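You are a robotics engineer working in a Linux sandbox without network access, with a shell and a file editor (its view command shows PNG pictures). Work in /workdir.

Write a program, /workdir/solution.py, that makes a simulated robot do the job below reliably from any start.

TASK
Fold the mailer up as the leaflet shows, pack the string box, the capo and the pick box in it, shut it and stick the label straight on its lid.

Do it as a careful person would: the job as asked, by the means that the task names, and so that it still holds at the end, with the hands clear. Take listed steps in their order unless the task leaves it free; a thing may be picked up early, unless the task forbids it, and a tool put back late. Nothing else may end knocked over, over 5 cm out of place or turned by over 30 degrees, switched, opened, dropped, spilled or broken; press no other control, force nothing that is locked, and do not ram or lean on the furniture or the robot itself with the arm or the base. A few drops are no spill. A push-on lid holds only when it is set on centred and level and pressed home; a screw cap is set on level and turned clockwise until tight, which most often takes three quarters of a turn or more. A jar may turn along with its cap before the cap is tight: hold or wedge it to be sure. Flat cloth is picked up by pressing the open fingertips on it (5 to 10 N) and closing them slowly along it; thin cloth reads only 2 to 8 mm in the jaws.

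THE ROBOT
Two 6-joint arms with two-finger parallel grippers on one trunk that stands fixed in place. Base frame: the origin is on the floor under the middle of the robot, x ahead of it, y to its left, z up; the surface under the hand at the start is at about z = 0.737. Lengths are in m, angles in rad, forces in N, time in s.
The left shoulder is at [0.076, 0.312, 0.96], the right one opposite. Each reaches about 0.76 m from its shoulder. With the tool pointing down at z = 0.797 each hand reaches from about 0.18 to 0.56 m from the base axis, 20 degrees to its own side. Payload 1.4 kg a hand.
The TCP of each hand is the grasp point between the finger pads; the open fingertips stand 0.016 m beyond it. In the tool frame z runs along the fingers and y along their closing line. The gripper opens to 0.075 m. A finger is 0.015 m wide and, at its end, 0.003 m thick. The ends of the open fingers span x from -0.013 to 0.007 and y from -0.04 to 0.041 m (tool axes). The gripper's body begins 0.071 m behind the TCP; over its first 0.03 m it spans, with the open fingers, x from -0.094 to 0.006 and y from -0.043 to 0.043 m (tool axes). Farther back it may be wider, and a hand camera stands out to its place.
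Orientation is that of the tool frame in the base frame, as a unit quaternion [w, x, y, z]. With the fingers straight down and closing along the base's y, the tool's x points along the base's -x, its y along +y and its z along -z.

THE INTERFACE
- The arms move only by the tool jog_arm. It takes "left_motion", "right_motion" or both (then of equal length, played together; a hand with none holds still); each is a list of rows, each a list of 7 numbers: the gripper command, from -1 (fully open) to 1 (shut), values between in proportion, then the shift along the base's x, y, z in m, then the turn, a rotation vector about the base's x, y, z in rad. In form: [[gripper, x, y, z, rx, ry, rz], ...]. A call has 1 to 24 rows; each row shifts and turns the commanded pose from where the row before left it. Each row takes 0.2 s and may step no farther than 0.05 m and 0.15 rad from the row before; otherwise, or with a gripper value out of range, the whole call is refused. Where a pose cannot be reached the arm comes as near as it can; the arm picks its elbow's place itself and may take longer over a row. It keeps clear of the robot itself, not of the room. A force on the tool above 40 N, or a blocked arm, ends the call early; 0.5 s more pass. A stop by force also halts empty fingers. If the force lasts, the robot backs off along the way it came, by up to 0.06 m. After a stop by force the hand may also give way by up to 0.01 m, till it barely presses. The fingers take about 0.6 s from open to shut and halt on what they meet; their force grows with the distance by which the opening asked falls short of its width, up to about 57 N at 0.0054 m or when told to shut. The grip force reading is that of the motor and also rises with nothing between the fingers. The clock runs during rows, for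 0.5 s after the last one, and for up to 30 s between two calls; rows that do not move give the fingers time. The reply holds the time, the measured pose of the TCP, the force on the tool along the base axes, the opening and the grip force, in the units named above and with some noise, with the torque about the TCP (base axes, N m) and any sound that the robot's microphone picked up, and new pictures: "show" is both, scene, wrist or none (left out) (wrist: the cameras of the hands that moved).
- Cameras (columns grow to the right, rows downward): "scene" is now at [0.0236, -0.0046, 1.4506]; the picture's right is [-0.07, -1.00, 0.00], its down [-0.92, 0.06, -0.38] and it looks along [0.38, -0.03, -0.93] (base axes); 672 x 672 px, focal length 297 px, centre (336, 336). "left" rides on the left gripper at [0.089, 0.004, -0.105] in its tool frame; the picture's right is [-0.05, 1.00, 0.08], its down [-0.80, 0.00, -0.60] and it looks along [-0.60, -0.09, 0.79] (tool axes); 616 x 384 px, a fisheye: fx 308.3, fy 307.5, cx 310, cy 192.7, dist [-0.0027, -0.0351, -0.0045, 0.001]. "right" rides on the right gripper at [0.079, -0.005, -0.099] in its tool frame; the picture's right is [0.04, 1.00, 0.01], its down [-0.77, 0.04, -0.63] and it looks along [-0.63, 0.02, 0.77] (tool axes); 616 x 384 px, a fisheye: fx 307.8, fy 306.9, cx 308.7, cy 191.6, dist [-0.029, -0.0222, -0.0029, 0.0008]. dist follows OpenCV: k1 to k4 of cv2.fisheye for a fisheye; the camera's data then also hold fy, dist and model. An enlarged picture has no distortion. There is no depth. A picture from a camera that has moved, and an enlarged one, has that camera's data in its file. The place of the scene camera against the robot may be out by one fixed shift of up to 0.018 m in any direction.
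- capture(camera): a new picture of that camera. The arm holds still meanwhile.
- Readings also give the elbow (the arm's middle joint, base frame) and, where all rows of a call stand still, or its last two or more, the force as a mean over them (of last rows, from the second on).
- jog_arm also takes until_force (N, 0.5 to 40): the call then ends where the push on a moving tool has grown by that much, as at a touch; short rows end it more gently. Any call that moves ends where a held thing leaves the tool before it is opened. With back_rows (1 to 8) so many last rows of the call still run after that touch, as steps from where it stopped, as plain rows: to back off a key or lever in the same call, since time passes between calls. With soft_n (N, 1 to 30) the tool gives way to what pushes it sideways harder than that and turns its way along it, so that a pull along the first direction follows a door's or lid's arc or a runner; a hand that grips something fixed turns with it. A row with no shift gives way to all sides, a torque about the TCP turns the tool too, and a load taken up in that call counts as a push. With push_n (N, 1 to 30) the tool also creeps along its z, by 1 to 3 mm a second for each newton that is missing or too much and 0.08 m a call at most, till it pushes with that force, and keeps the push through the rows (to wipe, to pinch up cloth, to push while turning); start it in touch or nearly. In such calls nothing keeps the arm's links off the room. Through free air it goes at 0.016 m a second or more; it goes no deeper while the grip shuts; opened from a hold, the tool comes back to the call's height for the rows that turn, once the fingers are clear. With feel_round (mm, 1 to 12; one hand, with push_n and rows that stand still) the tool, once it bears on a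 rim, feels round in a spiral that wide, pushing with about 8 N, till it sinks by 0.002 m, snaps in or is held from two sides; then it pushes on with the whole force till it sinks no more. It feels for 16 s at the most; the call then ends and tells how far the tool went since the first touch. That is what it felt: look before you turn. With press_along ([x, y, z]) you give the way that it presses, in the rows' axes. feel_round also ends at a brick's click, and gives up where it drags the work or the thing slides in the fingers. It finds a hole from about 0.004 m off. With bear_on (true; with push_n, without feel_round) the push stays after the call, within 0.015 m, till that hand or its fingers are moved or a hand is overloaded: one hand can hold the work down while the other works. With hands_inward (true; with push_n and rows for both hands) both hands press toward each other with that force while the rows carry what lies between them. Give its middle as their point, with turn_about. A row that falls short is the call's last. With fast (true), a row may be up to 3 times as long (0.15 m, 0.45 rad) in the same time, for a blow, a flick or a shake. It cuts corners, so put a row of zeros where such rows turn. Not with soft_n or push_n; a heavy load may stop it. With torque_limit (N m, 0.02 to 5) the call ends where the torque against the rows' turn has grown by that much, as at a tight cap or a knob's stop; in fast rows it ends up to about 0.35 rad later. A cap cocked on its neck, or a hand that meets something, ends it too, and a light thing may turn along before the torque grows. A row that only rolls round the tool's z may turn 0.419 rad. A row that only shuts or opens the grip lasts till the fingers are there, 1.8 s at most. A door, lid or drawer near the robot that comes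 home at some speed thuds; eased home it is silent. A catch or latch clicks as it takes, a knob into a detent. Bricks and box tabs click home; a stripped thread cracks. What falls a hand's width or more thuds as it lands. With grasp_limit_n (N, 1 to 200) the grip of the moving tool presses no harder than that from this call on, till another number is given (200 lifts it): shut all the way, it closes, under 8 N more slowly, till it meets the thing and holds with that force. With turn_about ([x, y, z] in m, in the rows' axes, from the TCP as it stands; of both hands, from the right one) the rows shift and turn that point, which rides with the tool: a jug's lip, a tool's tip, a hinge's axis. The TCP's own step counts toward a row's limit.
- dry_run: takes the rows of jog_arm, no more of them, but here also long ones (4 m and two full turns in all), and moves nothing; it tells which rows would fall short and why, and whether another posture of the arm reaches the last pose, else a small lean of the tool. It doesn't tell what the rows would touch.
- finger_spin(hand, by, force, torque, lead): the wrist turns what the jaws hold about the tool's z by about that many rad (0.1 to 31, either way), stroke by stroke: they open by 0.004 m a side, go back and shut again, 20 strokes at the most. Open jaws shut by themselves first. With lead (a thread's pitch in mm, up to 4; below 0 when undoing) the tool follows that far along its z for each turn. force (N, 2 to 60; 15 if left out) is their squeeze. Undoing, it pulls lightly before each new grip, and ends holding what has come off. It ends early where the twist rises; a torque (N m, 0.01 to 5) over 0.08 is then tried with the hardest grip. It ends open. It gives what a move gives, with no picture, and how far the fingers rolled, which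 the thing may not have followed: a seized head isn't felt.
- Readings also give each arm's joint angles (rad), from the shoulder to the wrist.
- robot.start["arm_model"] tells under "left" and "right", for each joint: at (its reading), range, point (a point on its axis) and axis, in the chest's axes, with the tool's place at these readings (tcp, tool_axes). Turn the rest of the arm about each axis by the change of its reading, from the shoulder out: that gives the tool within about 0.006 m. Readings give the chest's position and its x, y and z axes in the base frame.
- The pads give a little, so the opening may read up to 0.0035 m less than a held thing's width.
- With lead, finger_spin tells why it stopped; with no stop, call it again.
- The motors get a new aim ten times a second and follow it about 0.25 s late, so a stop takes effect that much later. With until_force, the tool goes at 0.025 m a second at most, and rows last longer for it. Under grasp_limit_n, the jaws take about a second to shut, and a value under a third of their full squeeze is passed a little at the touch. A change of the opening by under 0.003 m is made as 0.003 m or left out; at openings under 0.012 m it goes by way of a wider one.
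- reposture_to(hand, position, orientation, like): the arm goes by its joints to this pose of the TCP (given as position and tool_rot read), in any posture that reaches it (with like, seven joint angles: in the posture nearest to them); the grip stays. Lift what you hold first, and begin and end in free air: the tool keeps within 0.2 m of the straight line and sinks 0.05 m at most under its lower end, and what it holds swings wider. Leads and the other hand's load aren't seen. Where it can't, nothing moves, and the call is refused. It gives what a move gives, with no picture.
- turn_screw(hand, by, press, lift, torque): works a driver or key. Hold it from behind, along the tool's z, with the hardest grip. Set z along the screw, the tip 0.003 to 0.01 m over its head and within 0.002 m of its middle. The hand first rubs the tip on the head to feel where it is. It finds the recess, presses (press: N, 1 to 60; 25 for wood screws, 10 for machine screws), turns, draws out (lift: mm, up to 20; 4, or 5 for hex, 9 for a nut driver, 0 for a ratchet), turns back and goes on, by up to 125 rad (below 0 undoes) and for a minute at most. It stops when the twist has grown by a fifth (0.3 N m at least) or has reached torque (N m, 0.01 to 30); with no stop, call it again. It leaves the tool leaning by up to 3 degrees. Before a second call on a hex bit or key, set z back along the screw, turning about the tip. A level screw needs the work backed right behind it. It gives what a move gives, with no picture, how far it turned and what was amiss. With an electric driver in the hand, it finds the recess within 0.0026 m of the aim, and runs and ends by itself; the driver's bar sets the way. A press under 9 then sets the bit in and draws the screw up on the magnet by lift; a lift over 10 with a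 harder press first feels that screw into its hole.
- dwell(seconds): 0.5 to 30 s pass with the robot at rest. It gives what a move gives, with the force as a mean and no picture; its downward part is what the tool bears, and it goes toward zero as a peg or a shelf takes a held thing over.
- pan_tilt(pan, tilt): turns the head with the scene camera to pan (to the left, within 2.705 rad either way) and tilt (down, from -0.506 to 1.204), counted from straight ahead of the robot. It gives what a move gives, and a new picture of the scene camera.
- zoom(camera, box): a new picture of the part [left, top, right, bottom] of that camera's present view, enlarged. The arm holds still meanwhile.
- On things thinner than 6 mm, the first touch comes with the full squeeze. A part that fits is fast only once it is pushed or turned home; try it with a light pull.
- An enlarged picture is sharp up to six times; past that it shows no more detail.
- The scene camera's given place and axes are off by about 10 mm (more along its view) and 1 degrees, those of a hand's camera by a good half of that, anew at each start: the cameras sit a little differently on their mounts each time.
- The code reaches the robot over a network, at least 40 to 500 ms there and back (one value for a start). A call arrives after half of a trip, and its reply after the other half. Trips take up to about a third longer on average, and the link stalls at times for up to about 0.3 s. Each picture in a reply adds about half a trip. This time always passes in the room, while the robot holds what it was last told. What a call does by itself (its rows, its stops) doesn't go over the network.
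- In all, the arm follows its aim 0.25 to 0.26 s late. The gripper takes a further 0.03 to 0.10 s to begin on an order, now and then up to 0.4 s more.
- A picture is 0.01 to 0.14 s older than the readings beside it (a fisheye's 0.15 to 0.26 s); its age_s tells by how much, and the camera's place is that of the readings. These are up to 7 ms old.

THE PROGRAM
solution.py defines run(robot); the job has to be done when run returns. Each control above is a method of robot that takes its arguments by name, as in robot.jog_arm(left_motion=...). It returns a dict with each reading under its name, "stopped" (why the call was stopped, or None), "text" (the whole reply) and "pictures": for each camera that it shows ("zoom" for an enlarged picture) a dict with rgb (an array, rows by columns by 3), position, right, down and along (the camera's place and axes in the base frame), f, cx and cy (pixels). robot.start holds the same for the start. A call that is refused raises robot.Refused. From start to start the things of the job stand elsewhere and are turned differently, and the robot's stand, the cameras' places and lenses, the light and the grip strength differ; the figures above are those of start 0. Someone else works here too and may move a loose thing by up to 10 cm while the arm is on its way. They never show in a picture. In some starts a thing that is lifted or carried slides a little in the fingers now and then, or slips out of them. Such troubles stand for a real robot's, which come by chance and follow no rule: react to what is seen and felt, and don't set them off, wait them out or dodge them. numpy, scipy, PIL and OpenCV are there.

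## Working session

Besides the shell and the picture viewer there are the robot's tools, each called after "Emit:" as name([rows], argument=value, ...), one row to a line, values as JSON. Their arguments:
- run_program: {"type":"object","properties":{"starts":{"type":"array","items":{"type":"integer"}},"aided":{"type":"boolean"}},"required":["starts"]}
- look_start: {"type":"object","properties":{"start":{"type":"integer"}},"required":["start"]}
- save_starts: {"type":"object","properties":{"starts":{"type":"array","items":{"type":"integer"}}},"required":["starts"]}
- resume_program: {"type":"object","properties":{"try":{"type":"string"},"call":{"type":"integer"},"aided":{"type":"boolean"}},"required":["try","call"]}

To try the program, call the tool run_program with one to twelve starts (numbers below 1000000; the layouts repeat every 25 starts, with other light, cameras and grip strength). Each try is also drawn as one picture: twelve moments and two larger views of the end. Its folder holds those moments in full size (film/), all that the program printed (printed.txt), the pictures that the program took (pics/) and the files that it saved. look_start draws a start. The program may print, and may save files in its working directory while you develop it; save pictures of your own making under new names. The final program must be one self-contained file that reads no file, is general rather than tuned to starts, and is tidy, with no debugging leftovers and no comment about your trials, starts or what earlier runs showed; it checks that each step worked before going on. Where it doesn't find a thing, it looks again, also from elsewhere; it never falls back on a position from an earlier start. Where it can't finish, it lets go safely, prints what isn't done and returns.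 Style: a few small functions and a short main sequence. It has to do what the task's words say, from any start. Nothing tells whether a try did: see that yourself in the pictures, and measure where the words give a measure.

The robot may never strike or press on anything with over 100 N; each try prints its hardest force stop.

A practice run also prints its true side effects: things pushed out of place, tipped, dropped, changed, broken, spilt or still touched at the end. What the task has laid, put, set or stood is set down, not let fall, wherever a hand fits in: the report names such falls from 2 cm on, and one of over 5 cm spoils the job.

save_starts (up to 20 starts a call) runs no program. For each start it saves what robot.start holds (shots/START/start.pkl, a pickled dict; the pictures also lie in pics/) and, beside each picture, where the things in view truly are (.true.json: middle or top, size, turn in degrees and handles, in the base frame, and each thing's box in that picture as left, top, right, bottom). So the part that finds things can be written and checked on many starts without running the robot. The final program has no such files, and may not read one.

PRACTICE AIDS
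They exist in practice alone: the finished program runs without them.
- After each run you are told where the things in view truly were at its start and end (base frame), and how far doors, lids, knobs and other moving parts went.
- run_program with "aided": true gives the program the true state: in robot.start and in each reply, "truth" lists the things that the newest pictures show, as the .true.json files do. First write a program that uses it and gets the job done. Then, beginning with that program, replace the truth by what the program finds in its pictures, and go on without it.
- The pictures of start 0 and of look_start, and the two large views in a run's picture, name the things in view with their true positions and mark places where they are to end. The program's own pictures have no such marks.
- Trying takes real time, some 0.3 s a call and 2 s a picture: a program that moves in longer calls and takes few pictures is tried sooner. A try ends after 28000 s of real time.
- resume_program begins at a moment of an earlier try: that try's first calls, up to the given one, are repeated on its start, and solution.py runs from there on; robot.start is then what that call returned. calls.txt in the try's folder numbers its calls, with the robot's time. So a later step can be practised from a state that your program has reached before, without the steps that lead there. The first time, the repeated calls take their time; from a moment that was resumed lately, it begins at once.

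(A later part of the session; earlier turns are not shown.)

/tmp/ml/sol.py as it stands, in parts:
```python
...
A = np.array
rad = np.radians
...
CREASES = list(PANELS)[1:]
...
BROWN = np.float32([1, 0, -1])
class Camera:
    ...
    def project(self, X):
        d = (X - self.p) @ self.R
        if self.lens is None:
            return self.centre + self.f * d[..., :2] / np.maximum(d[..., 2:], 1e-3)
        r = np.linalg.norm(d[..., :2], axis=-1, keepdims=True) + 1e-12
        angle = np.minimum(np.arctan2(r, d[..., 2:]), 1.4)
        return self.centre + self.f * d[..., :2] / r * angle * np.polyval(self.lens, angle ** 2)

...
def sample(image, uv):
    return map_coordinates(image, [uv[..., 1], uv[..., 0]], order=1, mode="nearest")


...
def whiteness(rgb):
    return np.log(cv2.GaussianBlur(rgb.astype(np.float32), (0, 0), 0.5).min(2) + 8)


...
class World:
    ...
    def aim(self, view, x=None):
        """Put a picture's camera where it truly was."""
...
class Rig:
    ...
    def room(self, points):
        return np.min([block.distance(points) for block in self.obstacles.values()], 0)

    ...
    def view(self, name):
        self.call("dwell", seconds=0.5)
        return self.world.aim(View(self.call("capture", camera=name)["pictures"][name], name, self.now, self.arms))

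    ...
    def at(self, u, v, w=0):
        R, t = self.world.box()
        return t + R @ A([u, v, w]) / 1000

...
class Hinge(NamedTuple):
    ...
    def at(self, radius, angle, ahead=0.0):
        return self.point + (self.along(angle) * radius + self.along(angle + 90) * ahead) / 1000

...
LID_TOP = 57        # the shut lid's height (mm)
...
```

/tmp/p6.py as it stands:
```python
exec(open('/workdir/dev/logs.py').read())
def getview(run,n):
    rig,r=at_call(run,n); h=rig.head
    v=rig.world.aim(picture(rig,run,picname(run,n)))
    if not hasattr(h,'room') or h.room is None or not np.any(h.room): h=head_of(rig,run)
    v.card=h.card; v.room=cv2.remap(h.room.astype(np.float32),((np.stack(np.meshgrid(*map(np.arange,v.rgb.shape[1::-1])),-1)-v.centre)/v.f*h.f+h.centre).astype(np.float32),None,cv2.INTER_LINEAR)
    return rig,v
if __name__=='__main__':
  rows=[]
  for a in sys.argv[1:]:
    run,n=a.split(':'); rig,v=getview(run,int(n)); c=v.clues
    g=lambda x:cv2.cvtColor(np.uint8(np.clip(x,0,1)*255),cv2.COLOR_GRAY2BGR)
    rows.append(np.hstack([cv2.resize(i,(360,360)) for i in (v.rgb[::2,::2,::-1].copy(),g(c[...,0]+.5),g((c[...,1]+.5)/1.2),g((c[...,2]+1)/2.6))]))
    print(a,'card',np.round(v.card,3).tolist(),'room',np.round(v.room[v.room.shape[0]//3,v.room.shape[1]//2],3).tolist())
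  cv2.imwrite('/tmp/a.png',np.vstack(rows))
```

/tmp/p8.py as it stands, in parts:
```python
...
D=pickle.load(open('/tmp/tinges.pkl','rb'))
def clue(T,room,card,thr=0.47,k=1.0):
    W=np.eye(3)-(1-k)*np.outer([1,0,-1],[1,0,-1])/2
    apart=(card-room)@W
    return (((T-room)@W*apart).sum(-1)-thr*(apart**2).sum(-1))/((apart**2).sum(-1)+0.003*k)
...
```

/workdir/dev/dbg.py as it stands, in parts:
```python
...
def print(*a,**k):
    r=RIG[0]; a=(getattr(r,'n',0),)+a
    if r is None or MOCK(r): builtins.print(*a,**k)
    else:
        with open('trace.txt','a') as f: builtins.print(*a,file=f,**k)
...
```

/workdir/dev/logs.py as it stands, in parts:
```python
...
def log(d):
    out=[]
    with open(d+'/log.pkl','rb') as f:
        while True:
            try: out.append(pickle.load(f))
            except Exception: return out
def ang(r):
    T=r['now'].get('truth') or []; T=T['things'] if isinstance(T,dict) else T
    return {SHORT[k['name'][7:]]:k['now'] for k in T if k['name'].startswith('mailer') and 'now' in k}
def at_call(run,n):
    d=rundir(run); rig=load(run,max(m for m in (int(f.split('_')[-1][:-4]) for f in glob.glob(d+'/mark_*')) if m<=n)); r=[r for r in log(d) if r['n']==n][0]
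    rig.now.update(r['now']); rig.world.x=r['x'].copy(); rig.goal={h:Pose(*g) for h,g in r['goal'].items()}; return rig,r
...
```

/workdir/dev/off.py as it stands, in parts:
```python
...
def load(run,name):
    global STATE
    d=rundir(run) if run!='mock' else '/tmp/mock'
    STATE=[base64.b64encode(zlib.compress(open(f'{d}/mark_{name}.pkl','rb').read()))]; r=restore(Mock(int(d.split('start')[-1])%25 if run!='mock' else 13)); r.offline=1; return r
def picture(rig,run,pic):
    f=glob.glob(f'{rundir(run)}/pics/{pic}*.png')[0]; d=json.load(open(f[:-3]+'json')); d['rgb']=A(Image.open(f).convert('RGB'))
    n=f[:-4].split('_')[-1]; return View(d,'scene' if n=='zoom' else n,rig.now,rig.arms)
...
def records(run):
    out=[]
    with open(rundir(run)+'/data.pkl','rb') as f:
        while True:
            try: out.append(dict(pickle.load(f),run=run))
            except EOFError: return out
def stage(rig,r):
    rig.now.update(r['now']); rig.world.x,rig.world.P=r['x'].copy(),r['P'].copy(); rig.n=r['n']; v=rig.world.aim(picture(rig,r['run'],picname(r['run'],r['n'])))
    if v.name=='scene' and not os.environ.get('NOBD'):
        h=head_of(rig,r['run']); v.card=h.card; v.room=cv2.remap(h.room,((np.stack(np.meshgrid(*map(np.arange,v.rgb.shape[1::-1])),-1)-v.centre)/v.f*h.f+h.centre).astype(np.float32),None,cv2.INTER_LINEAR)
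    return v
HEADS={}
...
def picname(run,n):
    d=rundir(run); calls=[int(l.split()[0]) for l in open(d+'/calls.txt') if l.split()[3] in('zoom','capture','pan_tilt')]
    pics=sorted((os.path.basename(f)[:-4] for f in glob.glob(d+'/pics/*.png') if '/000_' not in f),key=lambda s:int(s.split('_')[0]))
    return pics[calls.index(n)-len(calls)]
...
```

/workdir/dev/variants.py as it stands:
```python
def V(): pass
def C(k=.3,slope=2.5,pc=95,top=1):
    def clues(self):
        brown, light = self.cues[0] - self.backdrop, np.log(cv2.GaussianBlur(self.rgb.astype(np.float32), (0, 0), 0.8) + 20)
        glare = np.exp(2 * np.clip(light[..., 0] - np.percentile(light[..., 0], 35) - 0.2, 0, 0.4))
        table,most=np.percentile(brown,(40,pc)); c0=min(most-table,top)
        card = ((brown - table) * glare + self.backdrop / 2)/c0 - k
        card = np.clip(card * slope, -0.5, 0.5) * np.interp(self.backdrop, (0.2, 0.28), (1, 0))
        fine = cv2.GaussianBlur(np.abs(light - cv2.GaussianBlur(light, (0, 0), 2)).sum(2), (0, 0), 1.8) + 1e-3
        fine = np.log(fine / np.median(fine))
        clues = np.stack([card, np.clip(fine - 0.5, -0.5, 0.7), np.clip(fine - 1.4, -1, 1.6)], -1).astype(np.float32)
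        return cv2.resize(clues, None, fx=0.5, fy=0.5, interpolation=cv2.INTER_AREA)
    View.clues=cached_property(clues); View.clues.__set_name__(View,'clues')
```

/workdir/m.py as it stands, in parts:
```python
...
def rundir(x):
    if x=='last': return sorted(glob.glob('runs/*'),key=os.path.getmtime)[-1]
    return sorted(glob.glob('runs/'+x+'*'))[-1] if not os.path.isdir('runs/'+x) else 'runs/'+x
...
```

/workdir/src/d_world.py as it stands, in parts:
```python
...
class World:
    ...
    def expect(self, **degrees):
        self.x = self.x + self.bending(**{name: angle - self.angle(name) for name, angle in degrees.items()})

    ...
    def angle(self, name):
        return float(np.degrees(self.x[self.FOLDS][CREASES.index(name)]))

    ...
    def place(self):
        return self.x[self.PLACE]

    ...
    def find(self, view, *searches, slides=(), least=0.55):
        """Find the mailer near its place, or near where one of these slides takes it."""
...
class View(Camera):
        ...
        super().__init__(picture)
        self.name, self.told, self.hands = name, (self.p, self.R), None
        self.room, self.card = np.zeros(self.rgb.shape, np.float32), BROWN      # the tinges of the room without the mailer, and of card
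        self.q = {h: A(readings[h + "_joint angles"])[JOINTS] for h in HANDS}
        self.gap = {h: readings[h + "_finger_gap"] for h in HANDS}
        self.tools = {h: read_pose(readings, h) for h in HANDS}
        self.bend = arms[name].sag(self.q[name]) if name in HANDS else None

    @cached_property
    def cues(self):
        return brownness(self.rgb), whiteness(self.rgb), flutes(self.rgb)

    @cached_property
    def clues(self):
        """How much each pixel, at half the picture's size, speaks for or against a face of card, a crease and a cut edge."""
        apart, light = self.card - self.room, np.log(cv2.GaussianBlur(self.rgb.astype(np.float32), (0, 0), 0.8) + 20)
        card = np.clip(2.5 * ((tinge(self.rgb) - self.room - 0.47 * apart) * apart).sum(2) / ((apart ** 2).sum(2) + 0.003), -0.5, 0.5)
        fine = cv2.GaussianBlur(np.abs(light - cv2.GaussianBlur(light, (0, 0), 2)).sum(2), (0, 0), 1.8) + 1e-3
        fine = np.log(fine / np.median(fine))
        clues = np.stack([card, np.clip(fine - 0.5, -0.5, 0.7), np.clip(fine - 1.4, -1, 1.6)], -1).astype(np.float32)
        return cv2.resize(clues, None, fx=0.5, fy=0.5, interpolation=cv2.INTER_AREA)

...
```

View /tmp/a.png

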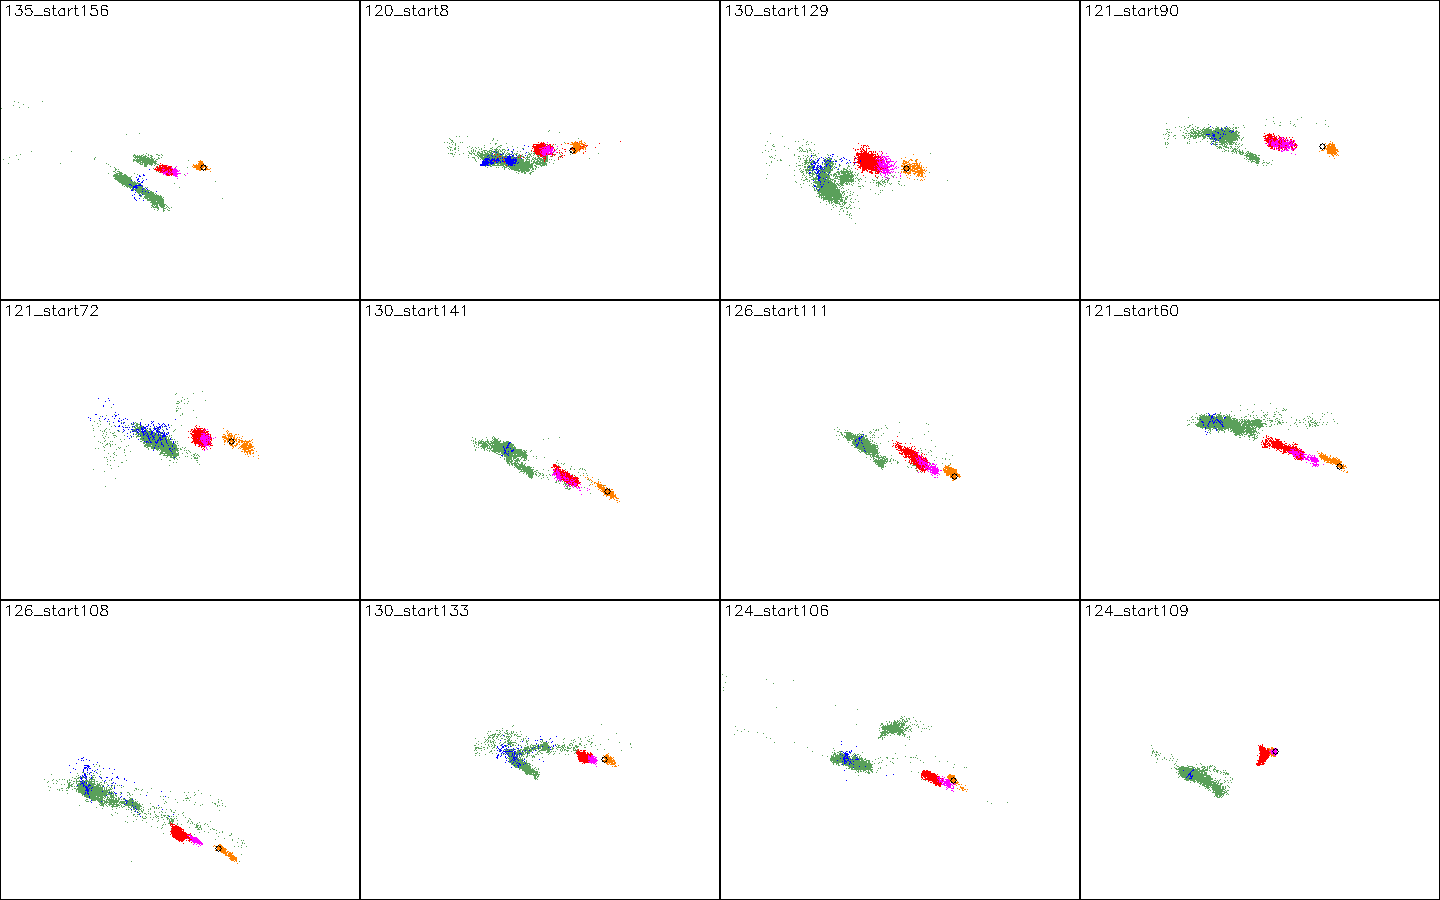

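```bash
cd /workdir && cat dev/ev2.py | cut -c1-240; grep -n "data.pkl" -B8 -A3 dev/dbg.py | cut -c1-220; cat dev/var.py | cut -c1-240; ls -la runs/135_start156/data.pkl
```

```text
exec(open('/workdir/dev/off.py').read())
print=builtins.print
for run in sys.argv[1:]:
    rig=load(run,0); w=rig.world
    for r in records(run):
        if r['searches'] is not None or r['name']!='scene': continue
        v=stage(rig,r); TRUTH['mailer']=r['box']; e0=box_error(rig); p=w.place(); w.nudge(v,w.SLIDES,(16,8,4,2))
        print(run[4:],r['n'],e0,((w.place()-p)*[1000,1000,57.3]).round(), 'back %.0f'%w.angle('back'))
131-    if MOCK(rig) and not hasattr(rig,'offline'): return
132-    x0=rig.world.x.copy(),rig.world.P.copy(); LOOKING.append(rig.n+1)
133-    try: old(rig,*a)
134-    finally:
135-        n=LOOKING.pop(); tell(rig,'look')
136-        if not MOCK(rig): record(rig,'zoom',x0,[{k:list(v) for k,v in c.items()} for c in a],n)
137-LOOKING=[]; CHEAT=False
138-def record(rig,name,x0,searches,n=None):
139:    with open('data.pkl','ab') as f: pickle.dump(dict(n=n or rig.n,name=name,x=x0[0],P=x0[1],searches=searches,stage=rig.stage,now={k:v for k,v in rig.now.items() if k not in('pictures','truth','text')},angles=angles
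140-FMAX={h:0 for h in HANDS}
141-@wrap(Rig,'move')
142-def _(old,self,ways,*a,**k):
"""var.py VARIANT part: run find on all recorded looks"""
exec(open('/workdir/dev/logs.py').read())
print=builtins.print
exec(open('/workdir/dev/variants.py').read())
name,part=sys.argv[1],int(sys.argv[2]); eval(name)
RUNS=os.environ.get('RUNS','').split() or [f'118_start{s}' for s in (0,1,2,3,5,7,12,13,16,20,22)]+[f'119_start{s}' for s in (4,6,8,10,11,14,15,17,18,19,21,23)]+[f'120_start{s}' for s in (8,54,60,61,66,67,69,71,72,73)]
out=[]; i=0
for run in RUNS:
    rig=load(run,0); w=rig.world; T={}; TT={}
    for r in log(rundir(run)):
        T={**T,**{k:a for k,a in ang(r).items() if k!='back'}}; TT[r['n']]=T
    for r in records(run):
        if r['searches'] is None: continue
        i+=1
        if i%2!=part: continue
        v=stage(rig,r); w.locked=dict(r['locked'])
        w.packed=any(k in r['stage'] for k in('lid','label','again'))
        if 'lid' not in r['stage'] and 'label' not in r['stage']: w.locked.update(lid=0,tuck=0,wingL=0,wingR=0)
        if r['searches'] and r['searches'][0].get('lid',[0])[0]==-10: w.locked['lid']=0; del r['searches'][0]['lid']
        if run=='120_start67' and r['n']>974:
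            for k in('lid','tuck'): w.locked.pop(k)
            r['searches']=[{"lid": range(0, 93, 3), "tuck": range(40, 111, 7)}]
        if run in('120_start60','120_start69') and r['n']>500: continue
        ok=w.find(v,*r['searches']); m=r['box']; e=w.place()-[*m['centre'][:2],rad(m['yaw'])]; e=A([e[0]*1000,e[1]*1000,(np.degrees(e[2])+180)%360-180])
        out.append((run,r['n'],v.share,e,{k:(a,w.angle(k)) for k,a in {'back':min(w.angle('back'),93),**{k:a for k,a in TT[r['n']].items() if k in('lid','tuck')},**r['angles']}.items() if k not in w.locked},[k for c in r['searches'] for k i
pickle.dump(out,open(f'/tmp/var_{name}_{part}.pkl','wb'))
-rw-r--r-- 1 agent agent 1724974 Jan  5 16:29 runs/135_start156/data.pkl
```

```bash
cd /workdir && sed -n 139p dev/dbg.py | cut -c230-; grep -n "def angles" -A6 dev/dbg.py | cut -c1-220; cat dev/varshow.py | cut -c1-260; cat > dev/var2.py <<'E'
"""var2.py SHIFT RUN...: replay looks"""
exec(open('/workdir/dev/logs.py').read())
import inspect,time
cv2.setNumThreads(1)
src=open('/workdir/src/d_world.py').read(); a=src.index('    def clues'); b=src.index('    @cached_property',a)
import textwrap
def variant(shift):
    code=textwrap.dedent(src[a:b]).replace('self.card - self.room,',f'self.card - {shift} * BROWN - self.room,'); ns=dict(globals()); exec(code,ns); return ns['clues']
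shifts=eval(sys.argv[1]); V={s:variant(s) for s in shifts}
for run in sys.argv[2:]:
    marks=sorted(int(f.split('_')[-1][:-4]) for f in glob.glob(rundir(run)+'/mark_*'))
    rig=load(run,marks[2]); w=rig.world; out=[]; t0=time.time()
    if np.any(getattr(rig.head,'room',0)): HEADS.clear(); HEADS[run]=rig.head; rig.head.room=rig.head.room.astype(np.float32)
    for r in records(run):
        if r['searches'] is None: continue
        v=stage(rig,r); res={}
        for s in shifts:
            w.x,w.P,w.locked=r['x'].copy(),r['P'].copy(),dict(r['locked']); v.clues=V[s](v)
            if w.angle('back')>100: w.expect(back=82)
            if w.angle('bearR')<-45: w.expect(bearR=-12)
            w.packed=any(k in r['stage'] for k in('lid','label','again','wing','tuck'))
            ok=w.find(v,*r['searches'],least=.53); m=r['box']; e=w.place()-[*m['centre'][:2],rad(m['yaw'])]; e=A([e[0]*1000,e[1]*1000,(np.degrees(e[2])+180)%360-180])
            res[s]=(ok,e,{k:(r['angles'].get(k),w.angle(k)) for k in CREASES if k not in w.locked})
        out.append((run,r['n'],res))
    pickle.dump(out,open(f'/tmp/var2_{run}.pkl','wb')); print(run,len(out),'%.0fs'%(time.time()-t0),flush=True)
E
export OMP_NUM_THREADS=1 OPENBLAS_NUM_THREADS=1
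(timeout 550 python3 dev/var2.py "(0,0.045,0.08)" 135_start156 130_start141 135_start163 2>&1 | tail -5) & (timeout 550 python3 dev/var2.py "(0,0.045,0.08)" 130_start129 130_start133 2>&1 | tail -5); wait
```

```text
get('mailer'),after=rig.world.x.copy(),locked=dict(rig.world.locked)),f)
55:def angles(): return {SHORT[n[7:]]:t['now'] for n,t in TRUTH.items() if n.startswith('mailer') and 'now' in t and t.get('n',0)>=RIG[0].n-1}
56-LAST={}
57-def box_error(rig):
58-    m=TRUTH.get('mailer')
59-    if not m: return ''
60-    e=rig.world.place()-[*m['centre'][:2],rad(m['yaw'])]; e=A([e[0]*1000,e[1]*1000,(np.degrees(e[2])+180)%360-180])
61-    return 'err %s'%e.round().astype(int)+(' TILT %s'%m['tilt'] if m['tilt']>1 else '')
import sys,pickle,numpy as np
for name in sys.argv[1:]:
    o=sorted(sum((pickle.load(open(f'/tmp/var_{name}_{p}.pkl','rb')) for p in(0,1)),[]),key=lambda r:r[:2]); bad=[]
    for run,n,sh,e,a,s in o:
        t=[f"{'*'*(k in s)}{k}={x:.0f}~{y:.0f}" for k,(x,y) in a.items() if abs(x-y)>(12 if k[:3] in('top','inn','win','bea','fea') else 6)]
        if sh<.55 or np.abs(e[:2]).max()>4 or abs(e[2])>1.6 or t: bad.append(f"{run[:3]}/{run[9:]}:{n} {sh:.2f} {e.round().astype(int) if np.abs(e).max()>3 else ''}{' '.join(t[:3])}")
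    print(name,len(o),'bad',len(bad),'mean share %.3f'%np.mean([r[2] for r in o]),'p5 %.2f'%np.percentile([r[2] for r in o],5),'mean err %.2f'%np.mean([min(abs(x-y),15) for r in o for x,y in r[4].values()])); print(' | '.join(bad))
130_start129 40 146s
130_start133 48 166s
135_start156 25 82s
130_start141 41 154s
135_start163 36 133s
```

```bash
cd /workdir && cat > dev/var2show.py <<'E'
import pickle,glob,numpy as np
o=sum((pickle.load(open(f,'rb')) for f in sorted(glob.glob('/tmp/var2_*.pkl'))),[])
for s in o[0][2]:
    bad=[];errs=[]
    for run,n,res in o:
        if s not in res: continue
        ok,e,a=res[s]; a={k:((min(y,93) if k=='back' else max(y,-40)) if x is None else x,y) for k,(x,y) in a.items()}
        errs+=[min(abs(x-y),15) for x,y in a.values()]
        t=[f"{k}={x:.0f}~{y:.0f}" for k,(x,y) in a.items() if abs(x-y)>(12 if k[:3] in('top','inn','win','bea','fea') else 6)]
        if not ok or np.abs(e[:2]).max()>5 or abs(e[2])>2 or t: bad.append(f"{run[9:]}:{n} {'' if ok else 'NO'}{e.round().astype(int) if np.abs(e).max()>4 else ''}{' '.join(t[:3])}")
    print(s,len(o),'bad',len(bad),'mean err %.2f'%np.mean(errs)); print(' | '.join(bad))
E
python3 dev/var2show.py
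```

```text
0 190 bad 10 mean err 0.31
133:862 wingR=89~75 | 156:292 bearR=-40~-63 | 156:382 back=93~121 | 156:402 back=93~121 bearR=-40~-62 | 156:415 back=93~121 | 156:431 back=93~120 | 156:446 back=93~121 | 156:456 back=93~120 | 156:466 back=93~121 | 163:679 wingL=89~76
0.045 190 bad 2 mean err 0.22
133:862 wingR=89~75 | 163:679 wingL=89~76
0.08 190 bad 2 mean err 0.22
133:862 wingR=89~75 | 163:679 wingL=89~76
```

```bash
cd /workdir && export OMP_NUM_THREADS=1 OPENBLAS_NUM_THREADS=1; python3 - <<'E'
import pickle,numpy as np
exec(open('/tmp/p8.py').read().split('ims=[]')[0])
r=sorted((( (clue(*d['table'][:2],d['card']-.05*np.array([1,0,-1]))>0).mean()-(clue(*d['table'][:2],d['card'])>0).mean(),k) for k,d in D.items() if len(d['table'][0])>20),reverse=True)
print([(round(a,3),k) for a,k in r[:16]])
E
(nohup python3 dev/var2.py "(0,0.045,0.08)" 135_start166 135_start167 135_start171 >/tmp/v2a.txt 2>&1 &) ; ./tr 135_start167 700 | cut -c1-170
```

```text
[(np.float64(0.085), '130_start133'), (np.float64(0.079), '120_start54'), (np.float64(0.075), '120_start73'), (np.float64(0.073), '124_start117'), (np.float64(0.07), '121_start54'), (np.float64(0.06), '121_start89'), (np.float64(0.058), '120_start69'), (np.float64(0.058), '135_start156'), (np.float64(0.054), '124_start122'), (np.float64(0.051), '121_start69'), (np.float64(0.051), '130_start140'), (np.float64(0.049), '124_start112'), (np.float64(0.048), '121_start67'), (np.float64(0.047), '126_start121'), (np.float64(0.044), '135_start162'), (np.float64(0.044), '126_start104')]
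701 look (0.449 0.037 -98) innerR=6~-0 outerR=37~34 topR=58~67
701 - right side wall 1
720 ! stopped in row 18 (right hand): the held thing left the tool; the commanded pose is now th []
724 ! ['heard: click, click']
727 done F29/22 err [2 3 0] bearR=90 fearR=90 innerL=92 innerR=98 outerR=90 topL=89 topR=81
733 look (0.448 0.034 -99) fearR=90~83 topR=81~94
738 - packing 0
738 pick string box l off 0 gap 68 [-222 -119 11] t35@-165 c@-165
746 carry cost 34 top 130
751 done F2/1 
754 slot True [52. 8. 11.] yaw 90 tilt 0
756 - packing 1
756 pick capo l off 0 gap 65 [-250 -34 11] t35@-162 c@-162
765 carry cost 15 top 130
774 done F2/2 
777 slot True [-2. 5. 13.] yaw 90 tilt 0
778 - packing 2
778 pick pick box l off 0 gap 63 [-285 50 11] t35@-28 c@-28
786 carry cost 17 top 130
791 done F2/1 
794 slot True [-53. 8. 11.] yaw 90 tilt 0
795 - squaring the mailer up 0
795 MOVE to (0.390 0.000 -82) 
803 done F2/2 
807 done F1/1 
808 - lid's right wing 0
819 peak err [-3 -2 2] tuck=-11 wingR=148
820 done F10/2 err [-6 0 0] back=90 tuck=-1 wingR=86
824 - lid's left wing 0
824 plan 13 1s l[-148 64 176] t40@179 c@-178 | r[93 99 69] t52@1 c@-89
837 peak err [-9 -6 7] TILT 3 lid=0 tuck=-9 wingL=145
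838 done F2/10 err [-2 -2 4] tuck=-1 wingL=84
842 - lid's tuck flap 0
854 peak err [-7 5 1] TILT 2 tuck=80
855 done F2/10 err [-6 5 1] tuck=45
861 - shutting the lid 0
893 ! stopped in row 1 (left hand): the held thing left the tool; the commanded pose is now the []
898 ! stopped in row 3 (left hand): the held thing left the tool; the commanded pose is now the []
919 shutting the lid: the lid catches on its way down
920 done F6/15 err [46 -5 1] back=91 front=90 lid=31 tuck=92
927 flush False lid None ~33
927 - shutting the lid 1
961 peak err [6 5 0] lid=91 wingR=89
962 done F14/10 err [6 4 0] 
966 look (0.347 0.008 -90) wingR=89~79
967 flush True lid None ~114
969 flush True lid None ~90
971 - sticking the label on 0
971 here inf -> goal (0.43 -0.00 -82) dislike 2
971 MOVE to (0.430 0.000 -82) 
979 done F5/5 
984 flush False lid None ~90
984 sticking the label on: the lid has come up
986 done F2/2 
989 flush False lid None ~90
991 flush False lid None ~56
991 - shutting the lid 0
991 here inf -> goal (0.41 0.04 -90) dislike 2
991 MOVE to (0.410 0.040 -90) 
999 done F5/4 err [-2 3 -2] 
1003 look (0.412 0.040 -88) wingL=88~90
1034 peak err [-1 8 2] 
1035 done F14/10 err [0 8 2] 
1040 flush True lid None ~118
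1042 - sticking the label on 1
1042 here 61 -> goal (0.43 -0.00 -82) dislike 2
1042 MOVE to (0.430 -0.000 -82) 
1049 done F5/6 
1054 flush False lid None ~90
1054 sticking the label on: the lid has come up
1056 done F4/1 
1059 flush False lid None ~90
1061 flush False lid None ~56
1061 - shutting the lid 0
1061 here inf -> goal (0.41 0.04 -90) dislike 2
1061 MOVE to (0.410 0.040 -90) 
1071 done F4/5 
1109 peak err [6 8 0] 
1110 done F14/12 err [7 7 0] 
1115 flush True lid None ~117
1117 - sticking the label on 2
1117 here 70 -> goal (0.45 -0.00 -74) dislike 8
1117 MOVE to (0.450 -0.000 -74) 
1125 done F4/5 
1130 flush False lid None ~90
1130 sticking the label on: the lid has come up
1132 done F1/2 
1135 flush False lid None ~90
1137 flush False lid None ~71
1137 - shutting the lid 0
1140 done F1/1 lid=84 tuck=95
1144 flush True lid None ~84
1146 - sticking the label on 3
1147 flush True lid None ~90
1167 done F9/3 lid=90 tuck=92
1172 flush False lid None ~90
1174 flush False lid None ~69
1174 - shutting the lid 0
1177 done F2/1 
1181 flush True lid None ~88
1194 label seen (array([20.5, 4.6, 57. ]), np.float64(-0.2)) true (array([19. , 5.3, 55. ]), 1.0)
1196 flush True lid None ~90
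1196 END ok t=2360 real 4186 cpu 465 MB 338
```

```bash
cd /workdir && cat src/k_lid.py; sed -n '/^def label_lid/,$p' src/l_label.py
```

```text
# ---------------------------------------------------------------- the lid

LID = ["lid", "tuck", "wingL", "wingR"]
LID_TOP = 57        # the shut lid's height (mm)


def backstop(rig, hand):
    """The plan by which a hand stands its shut fingers on the table right behind the back wall."""
    s, options = SIDE[hand], []
    for u, tilt, away, far in product((38, 48), (44, 52), (0.02, 0.15), ((0.08, 0.035, 0), (0.045, 0.025, 0.05), (0, 0.02, 0.07))):
        hold = pressing(rig.at(s * u, 74, 1), tilted(rig, (s, away), tilt, (0, -1)), 10)
        near = [hold[0].moved(rig.world.box()[0] @ (A(far) * [s, 1, 1])), hold[0].moved(rig.way(s, 0.4) * 0.01)]
        options.append(((u - 38) / 10 + 5 * away + 30 * far[2], Way(near=near, hold=hold[1:])))
    return options, rig.world.card(["back"])


def wing_options(rig, hand, wanted):
    """Ways to take a wing of the standing lid by its faces from above and bend it in, swinging the mailer round the backstop to meet it."""
    name, s = "wing" + END[hand], SIDE[hand]
    wing, start, pivot = crease(rig, name, 198), rig.world.angle(name), Hinge(rig.at(-s * 43, 64), s * UP, rig.way(s, 0))
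    for lean, swing in product((50, 58, 65), (4, 10, 16)):
        def held(angle, gap=0.0):
            return Pose(wing.at(29, angle), wing.tool(angle, -s * lean, s), gap)
        yield (lean - 50) / 3 + (swing / 8) ** 2, Way(
            pinch=[held(start, 0.04).back(0.05), held(start, 0.04), held(start)],
            bend=[pivot.turned(held(angle), turn) for angle, turn in np.linspace((start, 0), (wanted, swing), 8)[1:]],
            leave=[held(90), held(90, 0.03), held(90, 0.03).back(0.06)])


def tuck_options(rig, hand, wanted):
    """Ways to take the tuck flap by its faces and bend it forward."""
    s, a, b = SIDE[hand], rig.world.angle("lid"), rig.world.angle("tuck")
    for u, lean, camera, peak in product((0, s * 25), (0, 15, 30, 42), (1, -1), wanted - A([0, 9, 18])):
        lid = crease(rig, "lid", u)

        def held(angle, bend, radius=27, gap=0.0):
            return Pose(lid.next(119.5, angle).at(radius, angle + bend), lid.tool(angle + bend, s * lean, camera), gap)
        yield (lean / 30) ** 2 + (wanted - peak) / 4 + abs(u) / 50, Way(
            pinch=[held(a, b, 75, 0.05), held(a, b, gap=0.05), held(a, b)],
            bend=[held(*angles) for angles in np.linspace((a, b), (-6, peak), 6)[1:]],
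            leave=[held(0, 0.58 * peak, radius, gap) for radius, gap in ((27, 0), (27, 0.04), (75, 0.04))])


def fold_flap(rig, hand, name, options, peak, least):
    """Bend a wing or the tuck flap until it stays at the least angle."""
    world = rig.world
    world.release(name)

    def step(tries):
        way = set_to(rig, FOR_LID, hand, lambda: ((options(rig, hand, peak + 5 * tries), world.card(LID)), backstop(rig, OTHER[hand])))
        pinch(rig, hand, way.pinch, 0.02)
        rig.move({hand: way.bend}, step=0.015, wait=22)
        rig.move({hand: way.leave}, step=0.02)
        world.expect(**{name: least + 4})

    def is_bent(tries):
        look(rig, {name: range(0, 111, 4)})
        return world.angle(name) > least - 2 * tries
    persist(rig, f"folding the lid's {'tuck flap' if name == 'tuck' else hand + ' wing'}", step, is_bent)


def nearer_hand(rig):
    return LEFT if rig.at(0, 0)[1] > -0.02 else RIGHT


def shut_options(rig, hand):
    """Ways to push the tuck flap under the lid till their fold is between the fingers, steer it in behind the front wall and press the lid home."""
    s, a, b = SIDE[hand], rig.world.angle("lid"), min(rig.world.angle("tuck"), 60)
    lid, tense, end = crease(rig, "lid", -s * 40), np.clip(45, a, a + 20), max(26, a - 15)
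    # The lid is tipped first: only its spring keeps the flap from running away under the finger.
    stages = [(a, b, 10, 0.055, 0), *np.linspace((tense, b + 10, 10, 0.055, 0.5), (end, 100 + end, end - 19, 0.042, 3.5), 4)]
    for lean, camera, tilt in product((0, 12, 24, 34), (1, -1), (39, 32)):
        def fork(angle, tool, gap):
            return Pose(lid.at(90, angle, -CARD / 2) + gap / 2 * lid.along(tool + 90), lid.tool(tool, s * lean, camera), gap)
        push = [Pose(lid.next(119.5, angle).at(36, angle + bend, -CARD / 2) - gap / 2 * lid.along(tool + 90),
                     lid.tool(tool, s * lean, camera), gap, -force * lid.along(angle + 8)) for angle, bend, tool, gap, force in stages]
        home = [fork(78, 18, 0.036), fork(81, 6, 0.046), fork(83, 0, 0.06), fork(91, 0, 0.06)]
        yield (lean / 20) ** 2 + (39 - tilt) / 2, Way(
            near=[push[0].moved(-far * lid.along(min(a + b, 75) + 110)) for far in (0.06, 0.007)], push=push, lower=[fork(56, 22, 0.036)],
            insert=[fork(56, 22, 0.029), fork(77, tilt, 0.029)], home=home, leave=[home[-1].moved(UP * 0.07)])


def lead_lid(rig, hand, way):
    rig.track(hand, way)
    if np.linalg.norm(way[-1].p - rig.pose(hand)[0]) > 0.015:
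        draw_back(rig, hand)
        raise Trouble("the lid catches on its way down")


def tuck_in(rig):
    world, hand = rig.world, nearer_hand(rig)
    way = set_to(rig, FOR_LID, hand, lambda: ((shut_options(rig, hand), world.card(LID + ["front"])), backstop(rig, OTHER[hand])))
    rig.move({hand: way.near}, grasp_limit_n=200)
    rig.settle(hand)
    rig.track(hand, way.push, 0.016)
    rig.trim[hand] /= 2
    rig.move({hand: [rig.goal[hand].moved(gap=0.036)]}, wait=3)
    rig.trim[hand] *= 0
    slid = rig.local(rig.pose(OTHER[hand])[0])[1] - 65     # the mailer has gone back to the backstop
    way = way.carried(np.eye(3), rig.way(0, 1) * slid / 1000)
    lead_lid(rig, hand, way.lower)
    rig.move({hand: way.insert[:1]}, wait=3)
    lead_lid(rig, hand, way.insert + way.home)
    rig.move({hand: [way.home[-1].moved(force=-9 * UP)]}, step=0.012, wait=15)
    rig.trim[hand] *= 0
    rig.move({hand: way.leave}, step=0.02)
    world.expect(lid=89, tuck=88)


def is_flush(rig):
    """Whether the lid lies flush: a dark slit runs all along each of its sides, and none of the tuck flap shows in front."""
    view = rig.close_view(rig.at(0, 0), 0.15)
    across = [[rig.at(s * u, v, LID_TOP) for u in np.arange(75, 103, 0.5)] for s, v in product((-1, 1), range(-45, 46, 5))]
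    along = [[rig.at(u, v, LID_TOP) for u in range(-75, -20)] for v in (-54, -30)]
    sides, (front, top) = (sample(whiteness(view.rgb), view.project(A(lines))) for lines in (across, along))
    slits = (np.minimum(sides[:, :-16], sides[:, 16:]) - sides[:, 8:-8]).max(1)
    return np.percentile(slits, 10) > 0.35 and abs(np.median(front - top)) < 0.15


def press_lid(rig, spots, force):
    """Press on these spots (u, v) of the lid, one after the other."""
    hand, options = nearer_hand(rig), []
    for tilt, R in LEANS[::3]:
        presses = [pressing(rig.at(*spot, LID_TOP), R, force)[k] for spot in spots for k in (0, 1, 2, 1, 0)]
        options.append(((tilt / 25) ** 2, [presses[0].moved(UP * 0.04)] + presses))
    way = rig.best({hand: (options, rig.world.card(LID))})[hand]
    rig.travel({hand: way[0]})
    rig.move({hand: way}, step=0.007)


def fold_flaps(rig):
    for hand in (RIGHT, LEFT):
        fold_flap(rig, hand, "wing" + END[hand], wing_options, 155, 82)
    fold_flap(rig, nearer_hand(rig), "tuck", tuck_options, 105, 38)


def shut_lid(rig):
    """Shut the lid unless it is shut. Its tuck flap is to stay short of a right angle, for it holds by springing against the front wall."""
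    world = rig.world

    def step(_):
        if world.angle("lid") > 66:
            press_lid(rig, [(0, -50)], 12)
        else:
            tuck_in(rig)

    def is_shut(_):
        look(rig, {"lid": range(0, 93, 3), "tuck": range(40, 104, 7)})
        return is_flush(rig)
    look(rig)
    if world.angle("lid") < 66 or not is_flush(rig):
        world.release("lid", "tuck")
        if world.angle("lid") < 66 or not is_shut(0):
            persist(rig, "shutting the lid", step, is_shut, 6)
        world.fix(back=90, lid=90, tuck=90, wingL=90, wingR=90)
def label_lid(rig):
    def is_on(_):
        shut_lid(rig)
        if find_label(rig.close_view(rig.at(0, 0), 0.16), rig.at(0, 0, LID_TOP) - UP * LABEL_HEIGHT, 0.13):
            return True
        note_label(rig, locate(rig, "label", rig.obstacles["label"].middle))
    is_on(0)
    persist(rig, "sticking the label on", lambda _: stick_label(rig), is_on)
    press_lid(rig, [(LABEL_U + u, v) for v, u in product((38, 19, 0, -19, -38), (-17, 17))], 5)
    rig.park()
```

```bash
cd /workdir && cat > /tmp/p9.py <<'E'
exec(open('/tmp/p6.py').read().split("if __name__")[0])
import re
def measures(rig,view):
    across = [[rig.at(s * u, v, LID_TOP) for u in np.arange(75, 103, 0.5)] for s, v in product((-1, 1), range(-45, 46, 5))]
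    along = [[rig.at(u, v, LID_TOP) for u in range(-75, -20)] for v in (-54, -30)]
    sides, (front, top) = (sample(whiteness(view.rgb), view.project(A(lines))) for lines in (across, along))
    slits = (np.minimum(sides[:, :-16], sides[:, 16:]) - sides[:, 8:-8]).max(1)
    return slits, np.median(front - top), view.project(A(along))
ims=[]
if __name__=='__main__':
 for run in sys.argv[1:]:
  L=log(rundir(run))
  for m in re.finditer(r'^(\d+) flush (\w+)',os.popen(f'/workdir/tr {run}').read(),re.M):
    n=int(m[1]); rig,v=getview(run,n); s,f,uv=measures(rig,v)
    lid=[(r['n'],ang(r)['lid']) for r in L if 'lid' in ang(r) and abs(r['n']-n)<12]
    print(n,m[2],'slitL %.2f slitR %.2f p10 %.2f front %.2f'%(np.median(s[:19]),np.median(s[19:]),np.percentile(s,10),f),lid[-1:])
    im=v.rgb[...,::-1].copy()
    for l in uv: cv2.line(im,tuple(map(int,l[0])),tuple(map(int,l[-1])),(0,255,0))
    im=cv2.resize(im,(400,400),interpolation=cv2.INTER_AREA)[50:350]; cv2.putText(im,f'{n} {m[2]}',(5,20),0,.6,(0,255,255)); ims.append(im)
 while len(ims)%4: ims.append(ims[0]*0)
 cv2.imwrite('/tmp/a.png',np.vstack([np.hstack(ims[i:i+4]) for i in range(0,min(len(ims),20),4)]))
E
python3 /tmp/p9.py 135_start167
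```

```text
927 False slitL 0.45 slitR 0.29 p10 0.13 front -0.65 [(938, 30.0)]
967 True slitL 1.74 slitR 1.82 p10 1.65 front -0.01 [(964, 90.5)]
969 True slitL 1.75 slitR 1.88 p10 1.64 front -0.00 [(964, 90.5)]
984 False slitL 1.64 slitR 0.20 p10 0.07 front -1.01 []
989 False slitL 1.61 slitR 0.19 p10 0.06 front -0.80 []
991 False slitL 1.65 slitR 0.17 p10 0.08 front -1.36 []
1040 True slitL 1.67 slitR 1.93 p10 1.45 front 0.03 [(1037, 90.8)]
1054 False slitL 1.64 slitR 0.20 p10 0.05 front 0.05 []
1059 False slitL 1.63 slitR 0.18 p10 0.06 front 0.06 []
1061 False slitL 1.70 slitR 0.22 p10 0.05 front 0.06 []
1115 True slitL 1.66 slitR 1.96 p10 1.56 front 0.02 [(1112, 90.8)]
1130 False slitL 1.20 slitR 0.16 p10 0.10 front 0.13 [(1140, 83.5)]
1135 False slitL 1.19 slitR 0.15 p10 0.10 front 0.13 [(1140, 83.5)]
1137 False slitL 1.23 slitR 0.15 p10 0.12 front 0.13 [(1148, 83.4)]
1144 True slitL 1.43 slitR 1.14 p10 0.79 front 0.05 [(1155, 83.4)]
1147 True slitL 1.43 slitR 1.16 p10 0.81 front 0.05 [(1158, 83.4)]
1172 False slitL 1.24 slitR 0.29 p10 0.12 front 0.10 [(1183, 90.9)]
1174 False slitL 1.24 slitR 0.27 p10 0.13 front 0.09 [(1185, 90.7)]
1181 True slitL 1.79 slitR 1.10 p10 1.06 front 0.04 [(1191, 91.0)]
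1196 True slitL 1.83 slitR 1.12 p10 1.02 front 0.04 [(1191, 91.0)]
```

View /tmp/a.png

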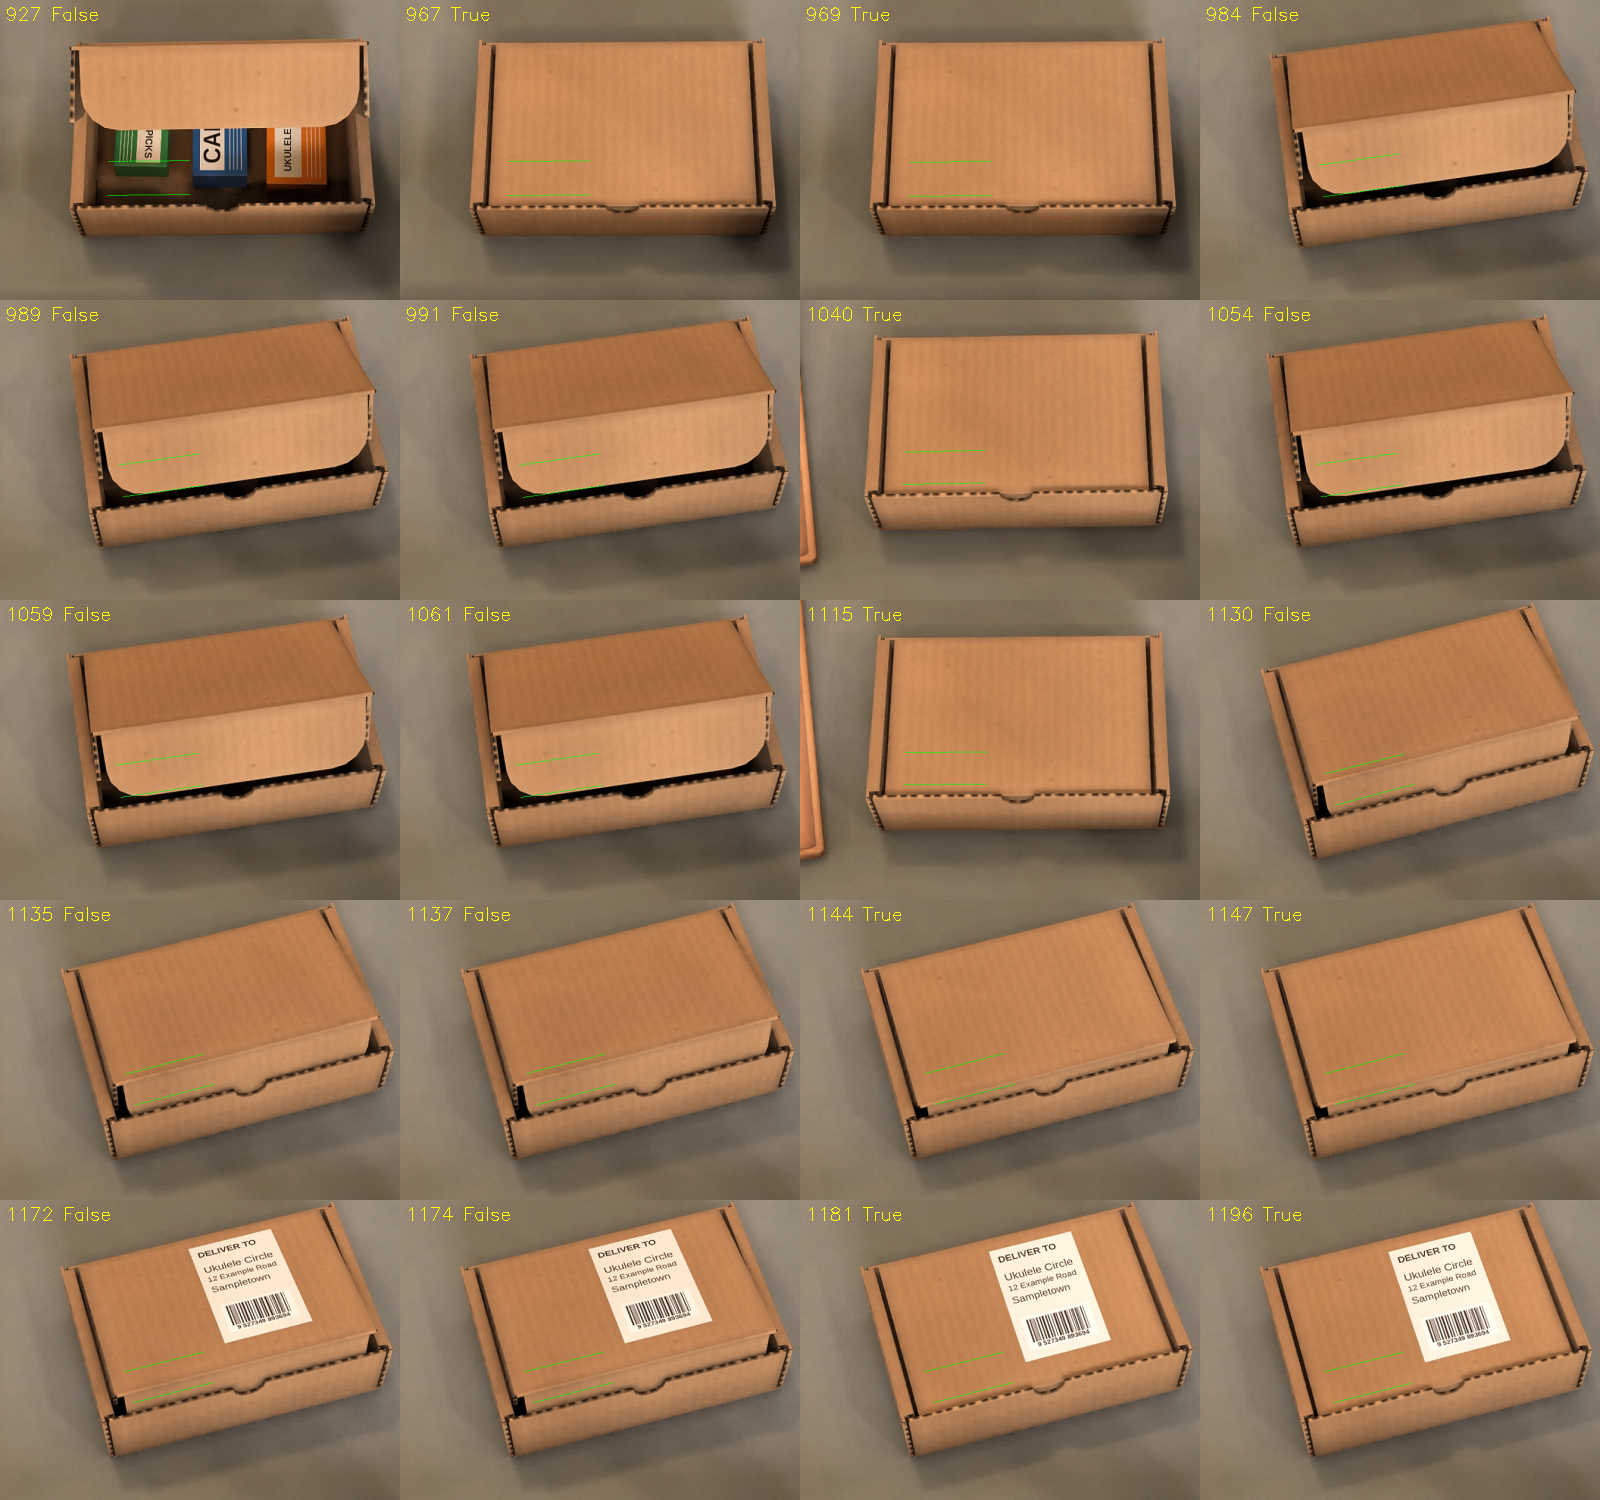

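```bash
cd /workdir && cat > /tmp/p10.py <<'E'
exec(open('/tmp/p6.py').read().split("if __name__")[0])
import re
rows=[]
for d in sorted(glob.glob('/workdir/runs/1[23]*_start*')):
  run=d.split('/')[-1]
  if not os.path.exists(d+'/log.pkl') or len(run.split('_')[0])<3 or run[:3]<'124': continue
  L=None
  for m in re.finditer(r'^(\d+) flush True lid \S+ ~(\d+)',os.popen(f'/workdir/tr {run}').read(),re.M):
    n=int(m[1]); L=L or log(d)
    try: rig,r=at_call(run,n); view=rig.world.aim(picture(rig,run,picname(run,n)))
    except Exception as e: continue
    W=whiteness(view.rgb)
    across = A([[rig.at(s * u, v, LID_TOP) for u in np.arange(70, 103, 0.5)] for s, v in product((-1, 1), range(-57, 58, 2))])
    along = A([[rig.at(u, v, LID_TOP) for u in range(-75, -20)] for v in np.arange(-66,-25,.5)])
    lid=sorted((abs(r['n']-n),ang(r)['lid']) for r in L if 'lid' in ang(r) and abs(r['n']-n)<5)
    rows.append((run,n,int(m[2]),lid[0][1] if lid else None,sample(W,view.project(across)),sample(W,view.project(along))))
pickle.dump(rows,open('/tmp/flush.pkl','wb')); print(len(rows))
E
python3 /tmp/p10.py; cat > /tmp/p11.py <<'E'
import pickle,numpy as np,cv2
R=pickle.load(open('/tmp/flush.pkl','rb')); out=[]
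for run,n,ml,tl,ac,al in R:
    prof=np.median(al,1); v=np.arange(-66,-25,.5); k=(v>=-55)&(v<=-40); p=prof[k]; dev=np.ptp(p-np.polyval(np.polyfit(v[k],p,1),v[k]))
    ac=ac.reshape(2,-1,ac.shape[1]); dark=np.clip(np.median(ac[...,:14],-1,keepdims=True)-ac[...,10:56]-.2,0,.5).sum(-1); vv=np.arange(-57,58,2)
    taper=(dark[:,(vv>-47)&(vv<-30)].mean(1)-dark[:,(vv<47)&(vv>30)].mean(1))
    out.append((dev,taper.sum(),run,n,ml,tl,np.round(taper,1).tolist()))
for o in sorted(out,key=lambda o:-o[0])[:9]: print('%.3f %.1f'%o[:2],*o[2:6])
print()
for o in sorted(out,key=lambda o:o[1])[:9]: print('%.3f %.1f'%o[:2],*o[2:6])
print([(o[2],o[3],o[4],o[5]) for o in out if o[4]<87 or (o[5] or 91)<89.5])
E
python3 /tmp/p11.py; cat /tmp/v2a.txt
```

```text
218
0.200 -2.2 126_start111 666 90 None
0.176 -2.3 126_start111 664 89 81.5
0.154 -2.1 130_start141 773 90 83.1
0.150 -2.1 130_start141 770 87 83.1
0.137 -2.5 135_start167 1144 84 83.4
0.126 -2.5 135_start167 1147 90 83.4
0.046 0.4 126_start121 688 92 90.8
0.039 -0.1 135_start168 728 90 88.4
0.038 -0.1 131_start128 763 90 91.5

0.137 -2.5 135_start167 1144 84 83.4
0.126 -2.5 135_start167 1147 90 83.4
0.176 -2.3 126_start111 664 89 81.5
0.200 -2.2 126_start111 666 90 None
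0.154 -2.1 130_start141 773 90 83.1
0.150 -2.1 130_start141 770 87 83.1
0.030 -0.8 126_start104 814 90 91.1
0.033 -0.7 126_start104 801 90 91.1
0.015 -0.5 126_start120 804 90 None
[('126_start111', 664, 89, 81.5), ('130_start141', 738, 57, None), ('130_start141', 770, 87, 83.1), ('130_start141', 773, 90, 83.1), ('130_start141', 797, 90, 88.9), ('130_start142', 874, 60, None), ('131_start132', 732, 59, None), ('131_start137', 722, 60, None), ('131_start138', 675, 60, None), ('133_start131', 782, 90, 89.3), ('133_start131', 797, 90, 89.2), ('135_start167', 1144, 84, 83.4), ('135_start167', 1147, 90, 83.4), ('135_start168', 711, 60, None), ('135_start168', 728, 90, 88.4)]
135_start166 39 146s
```

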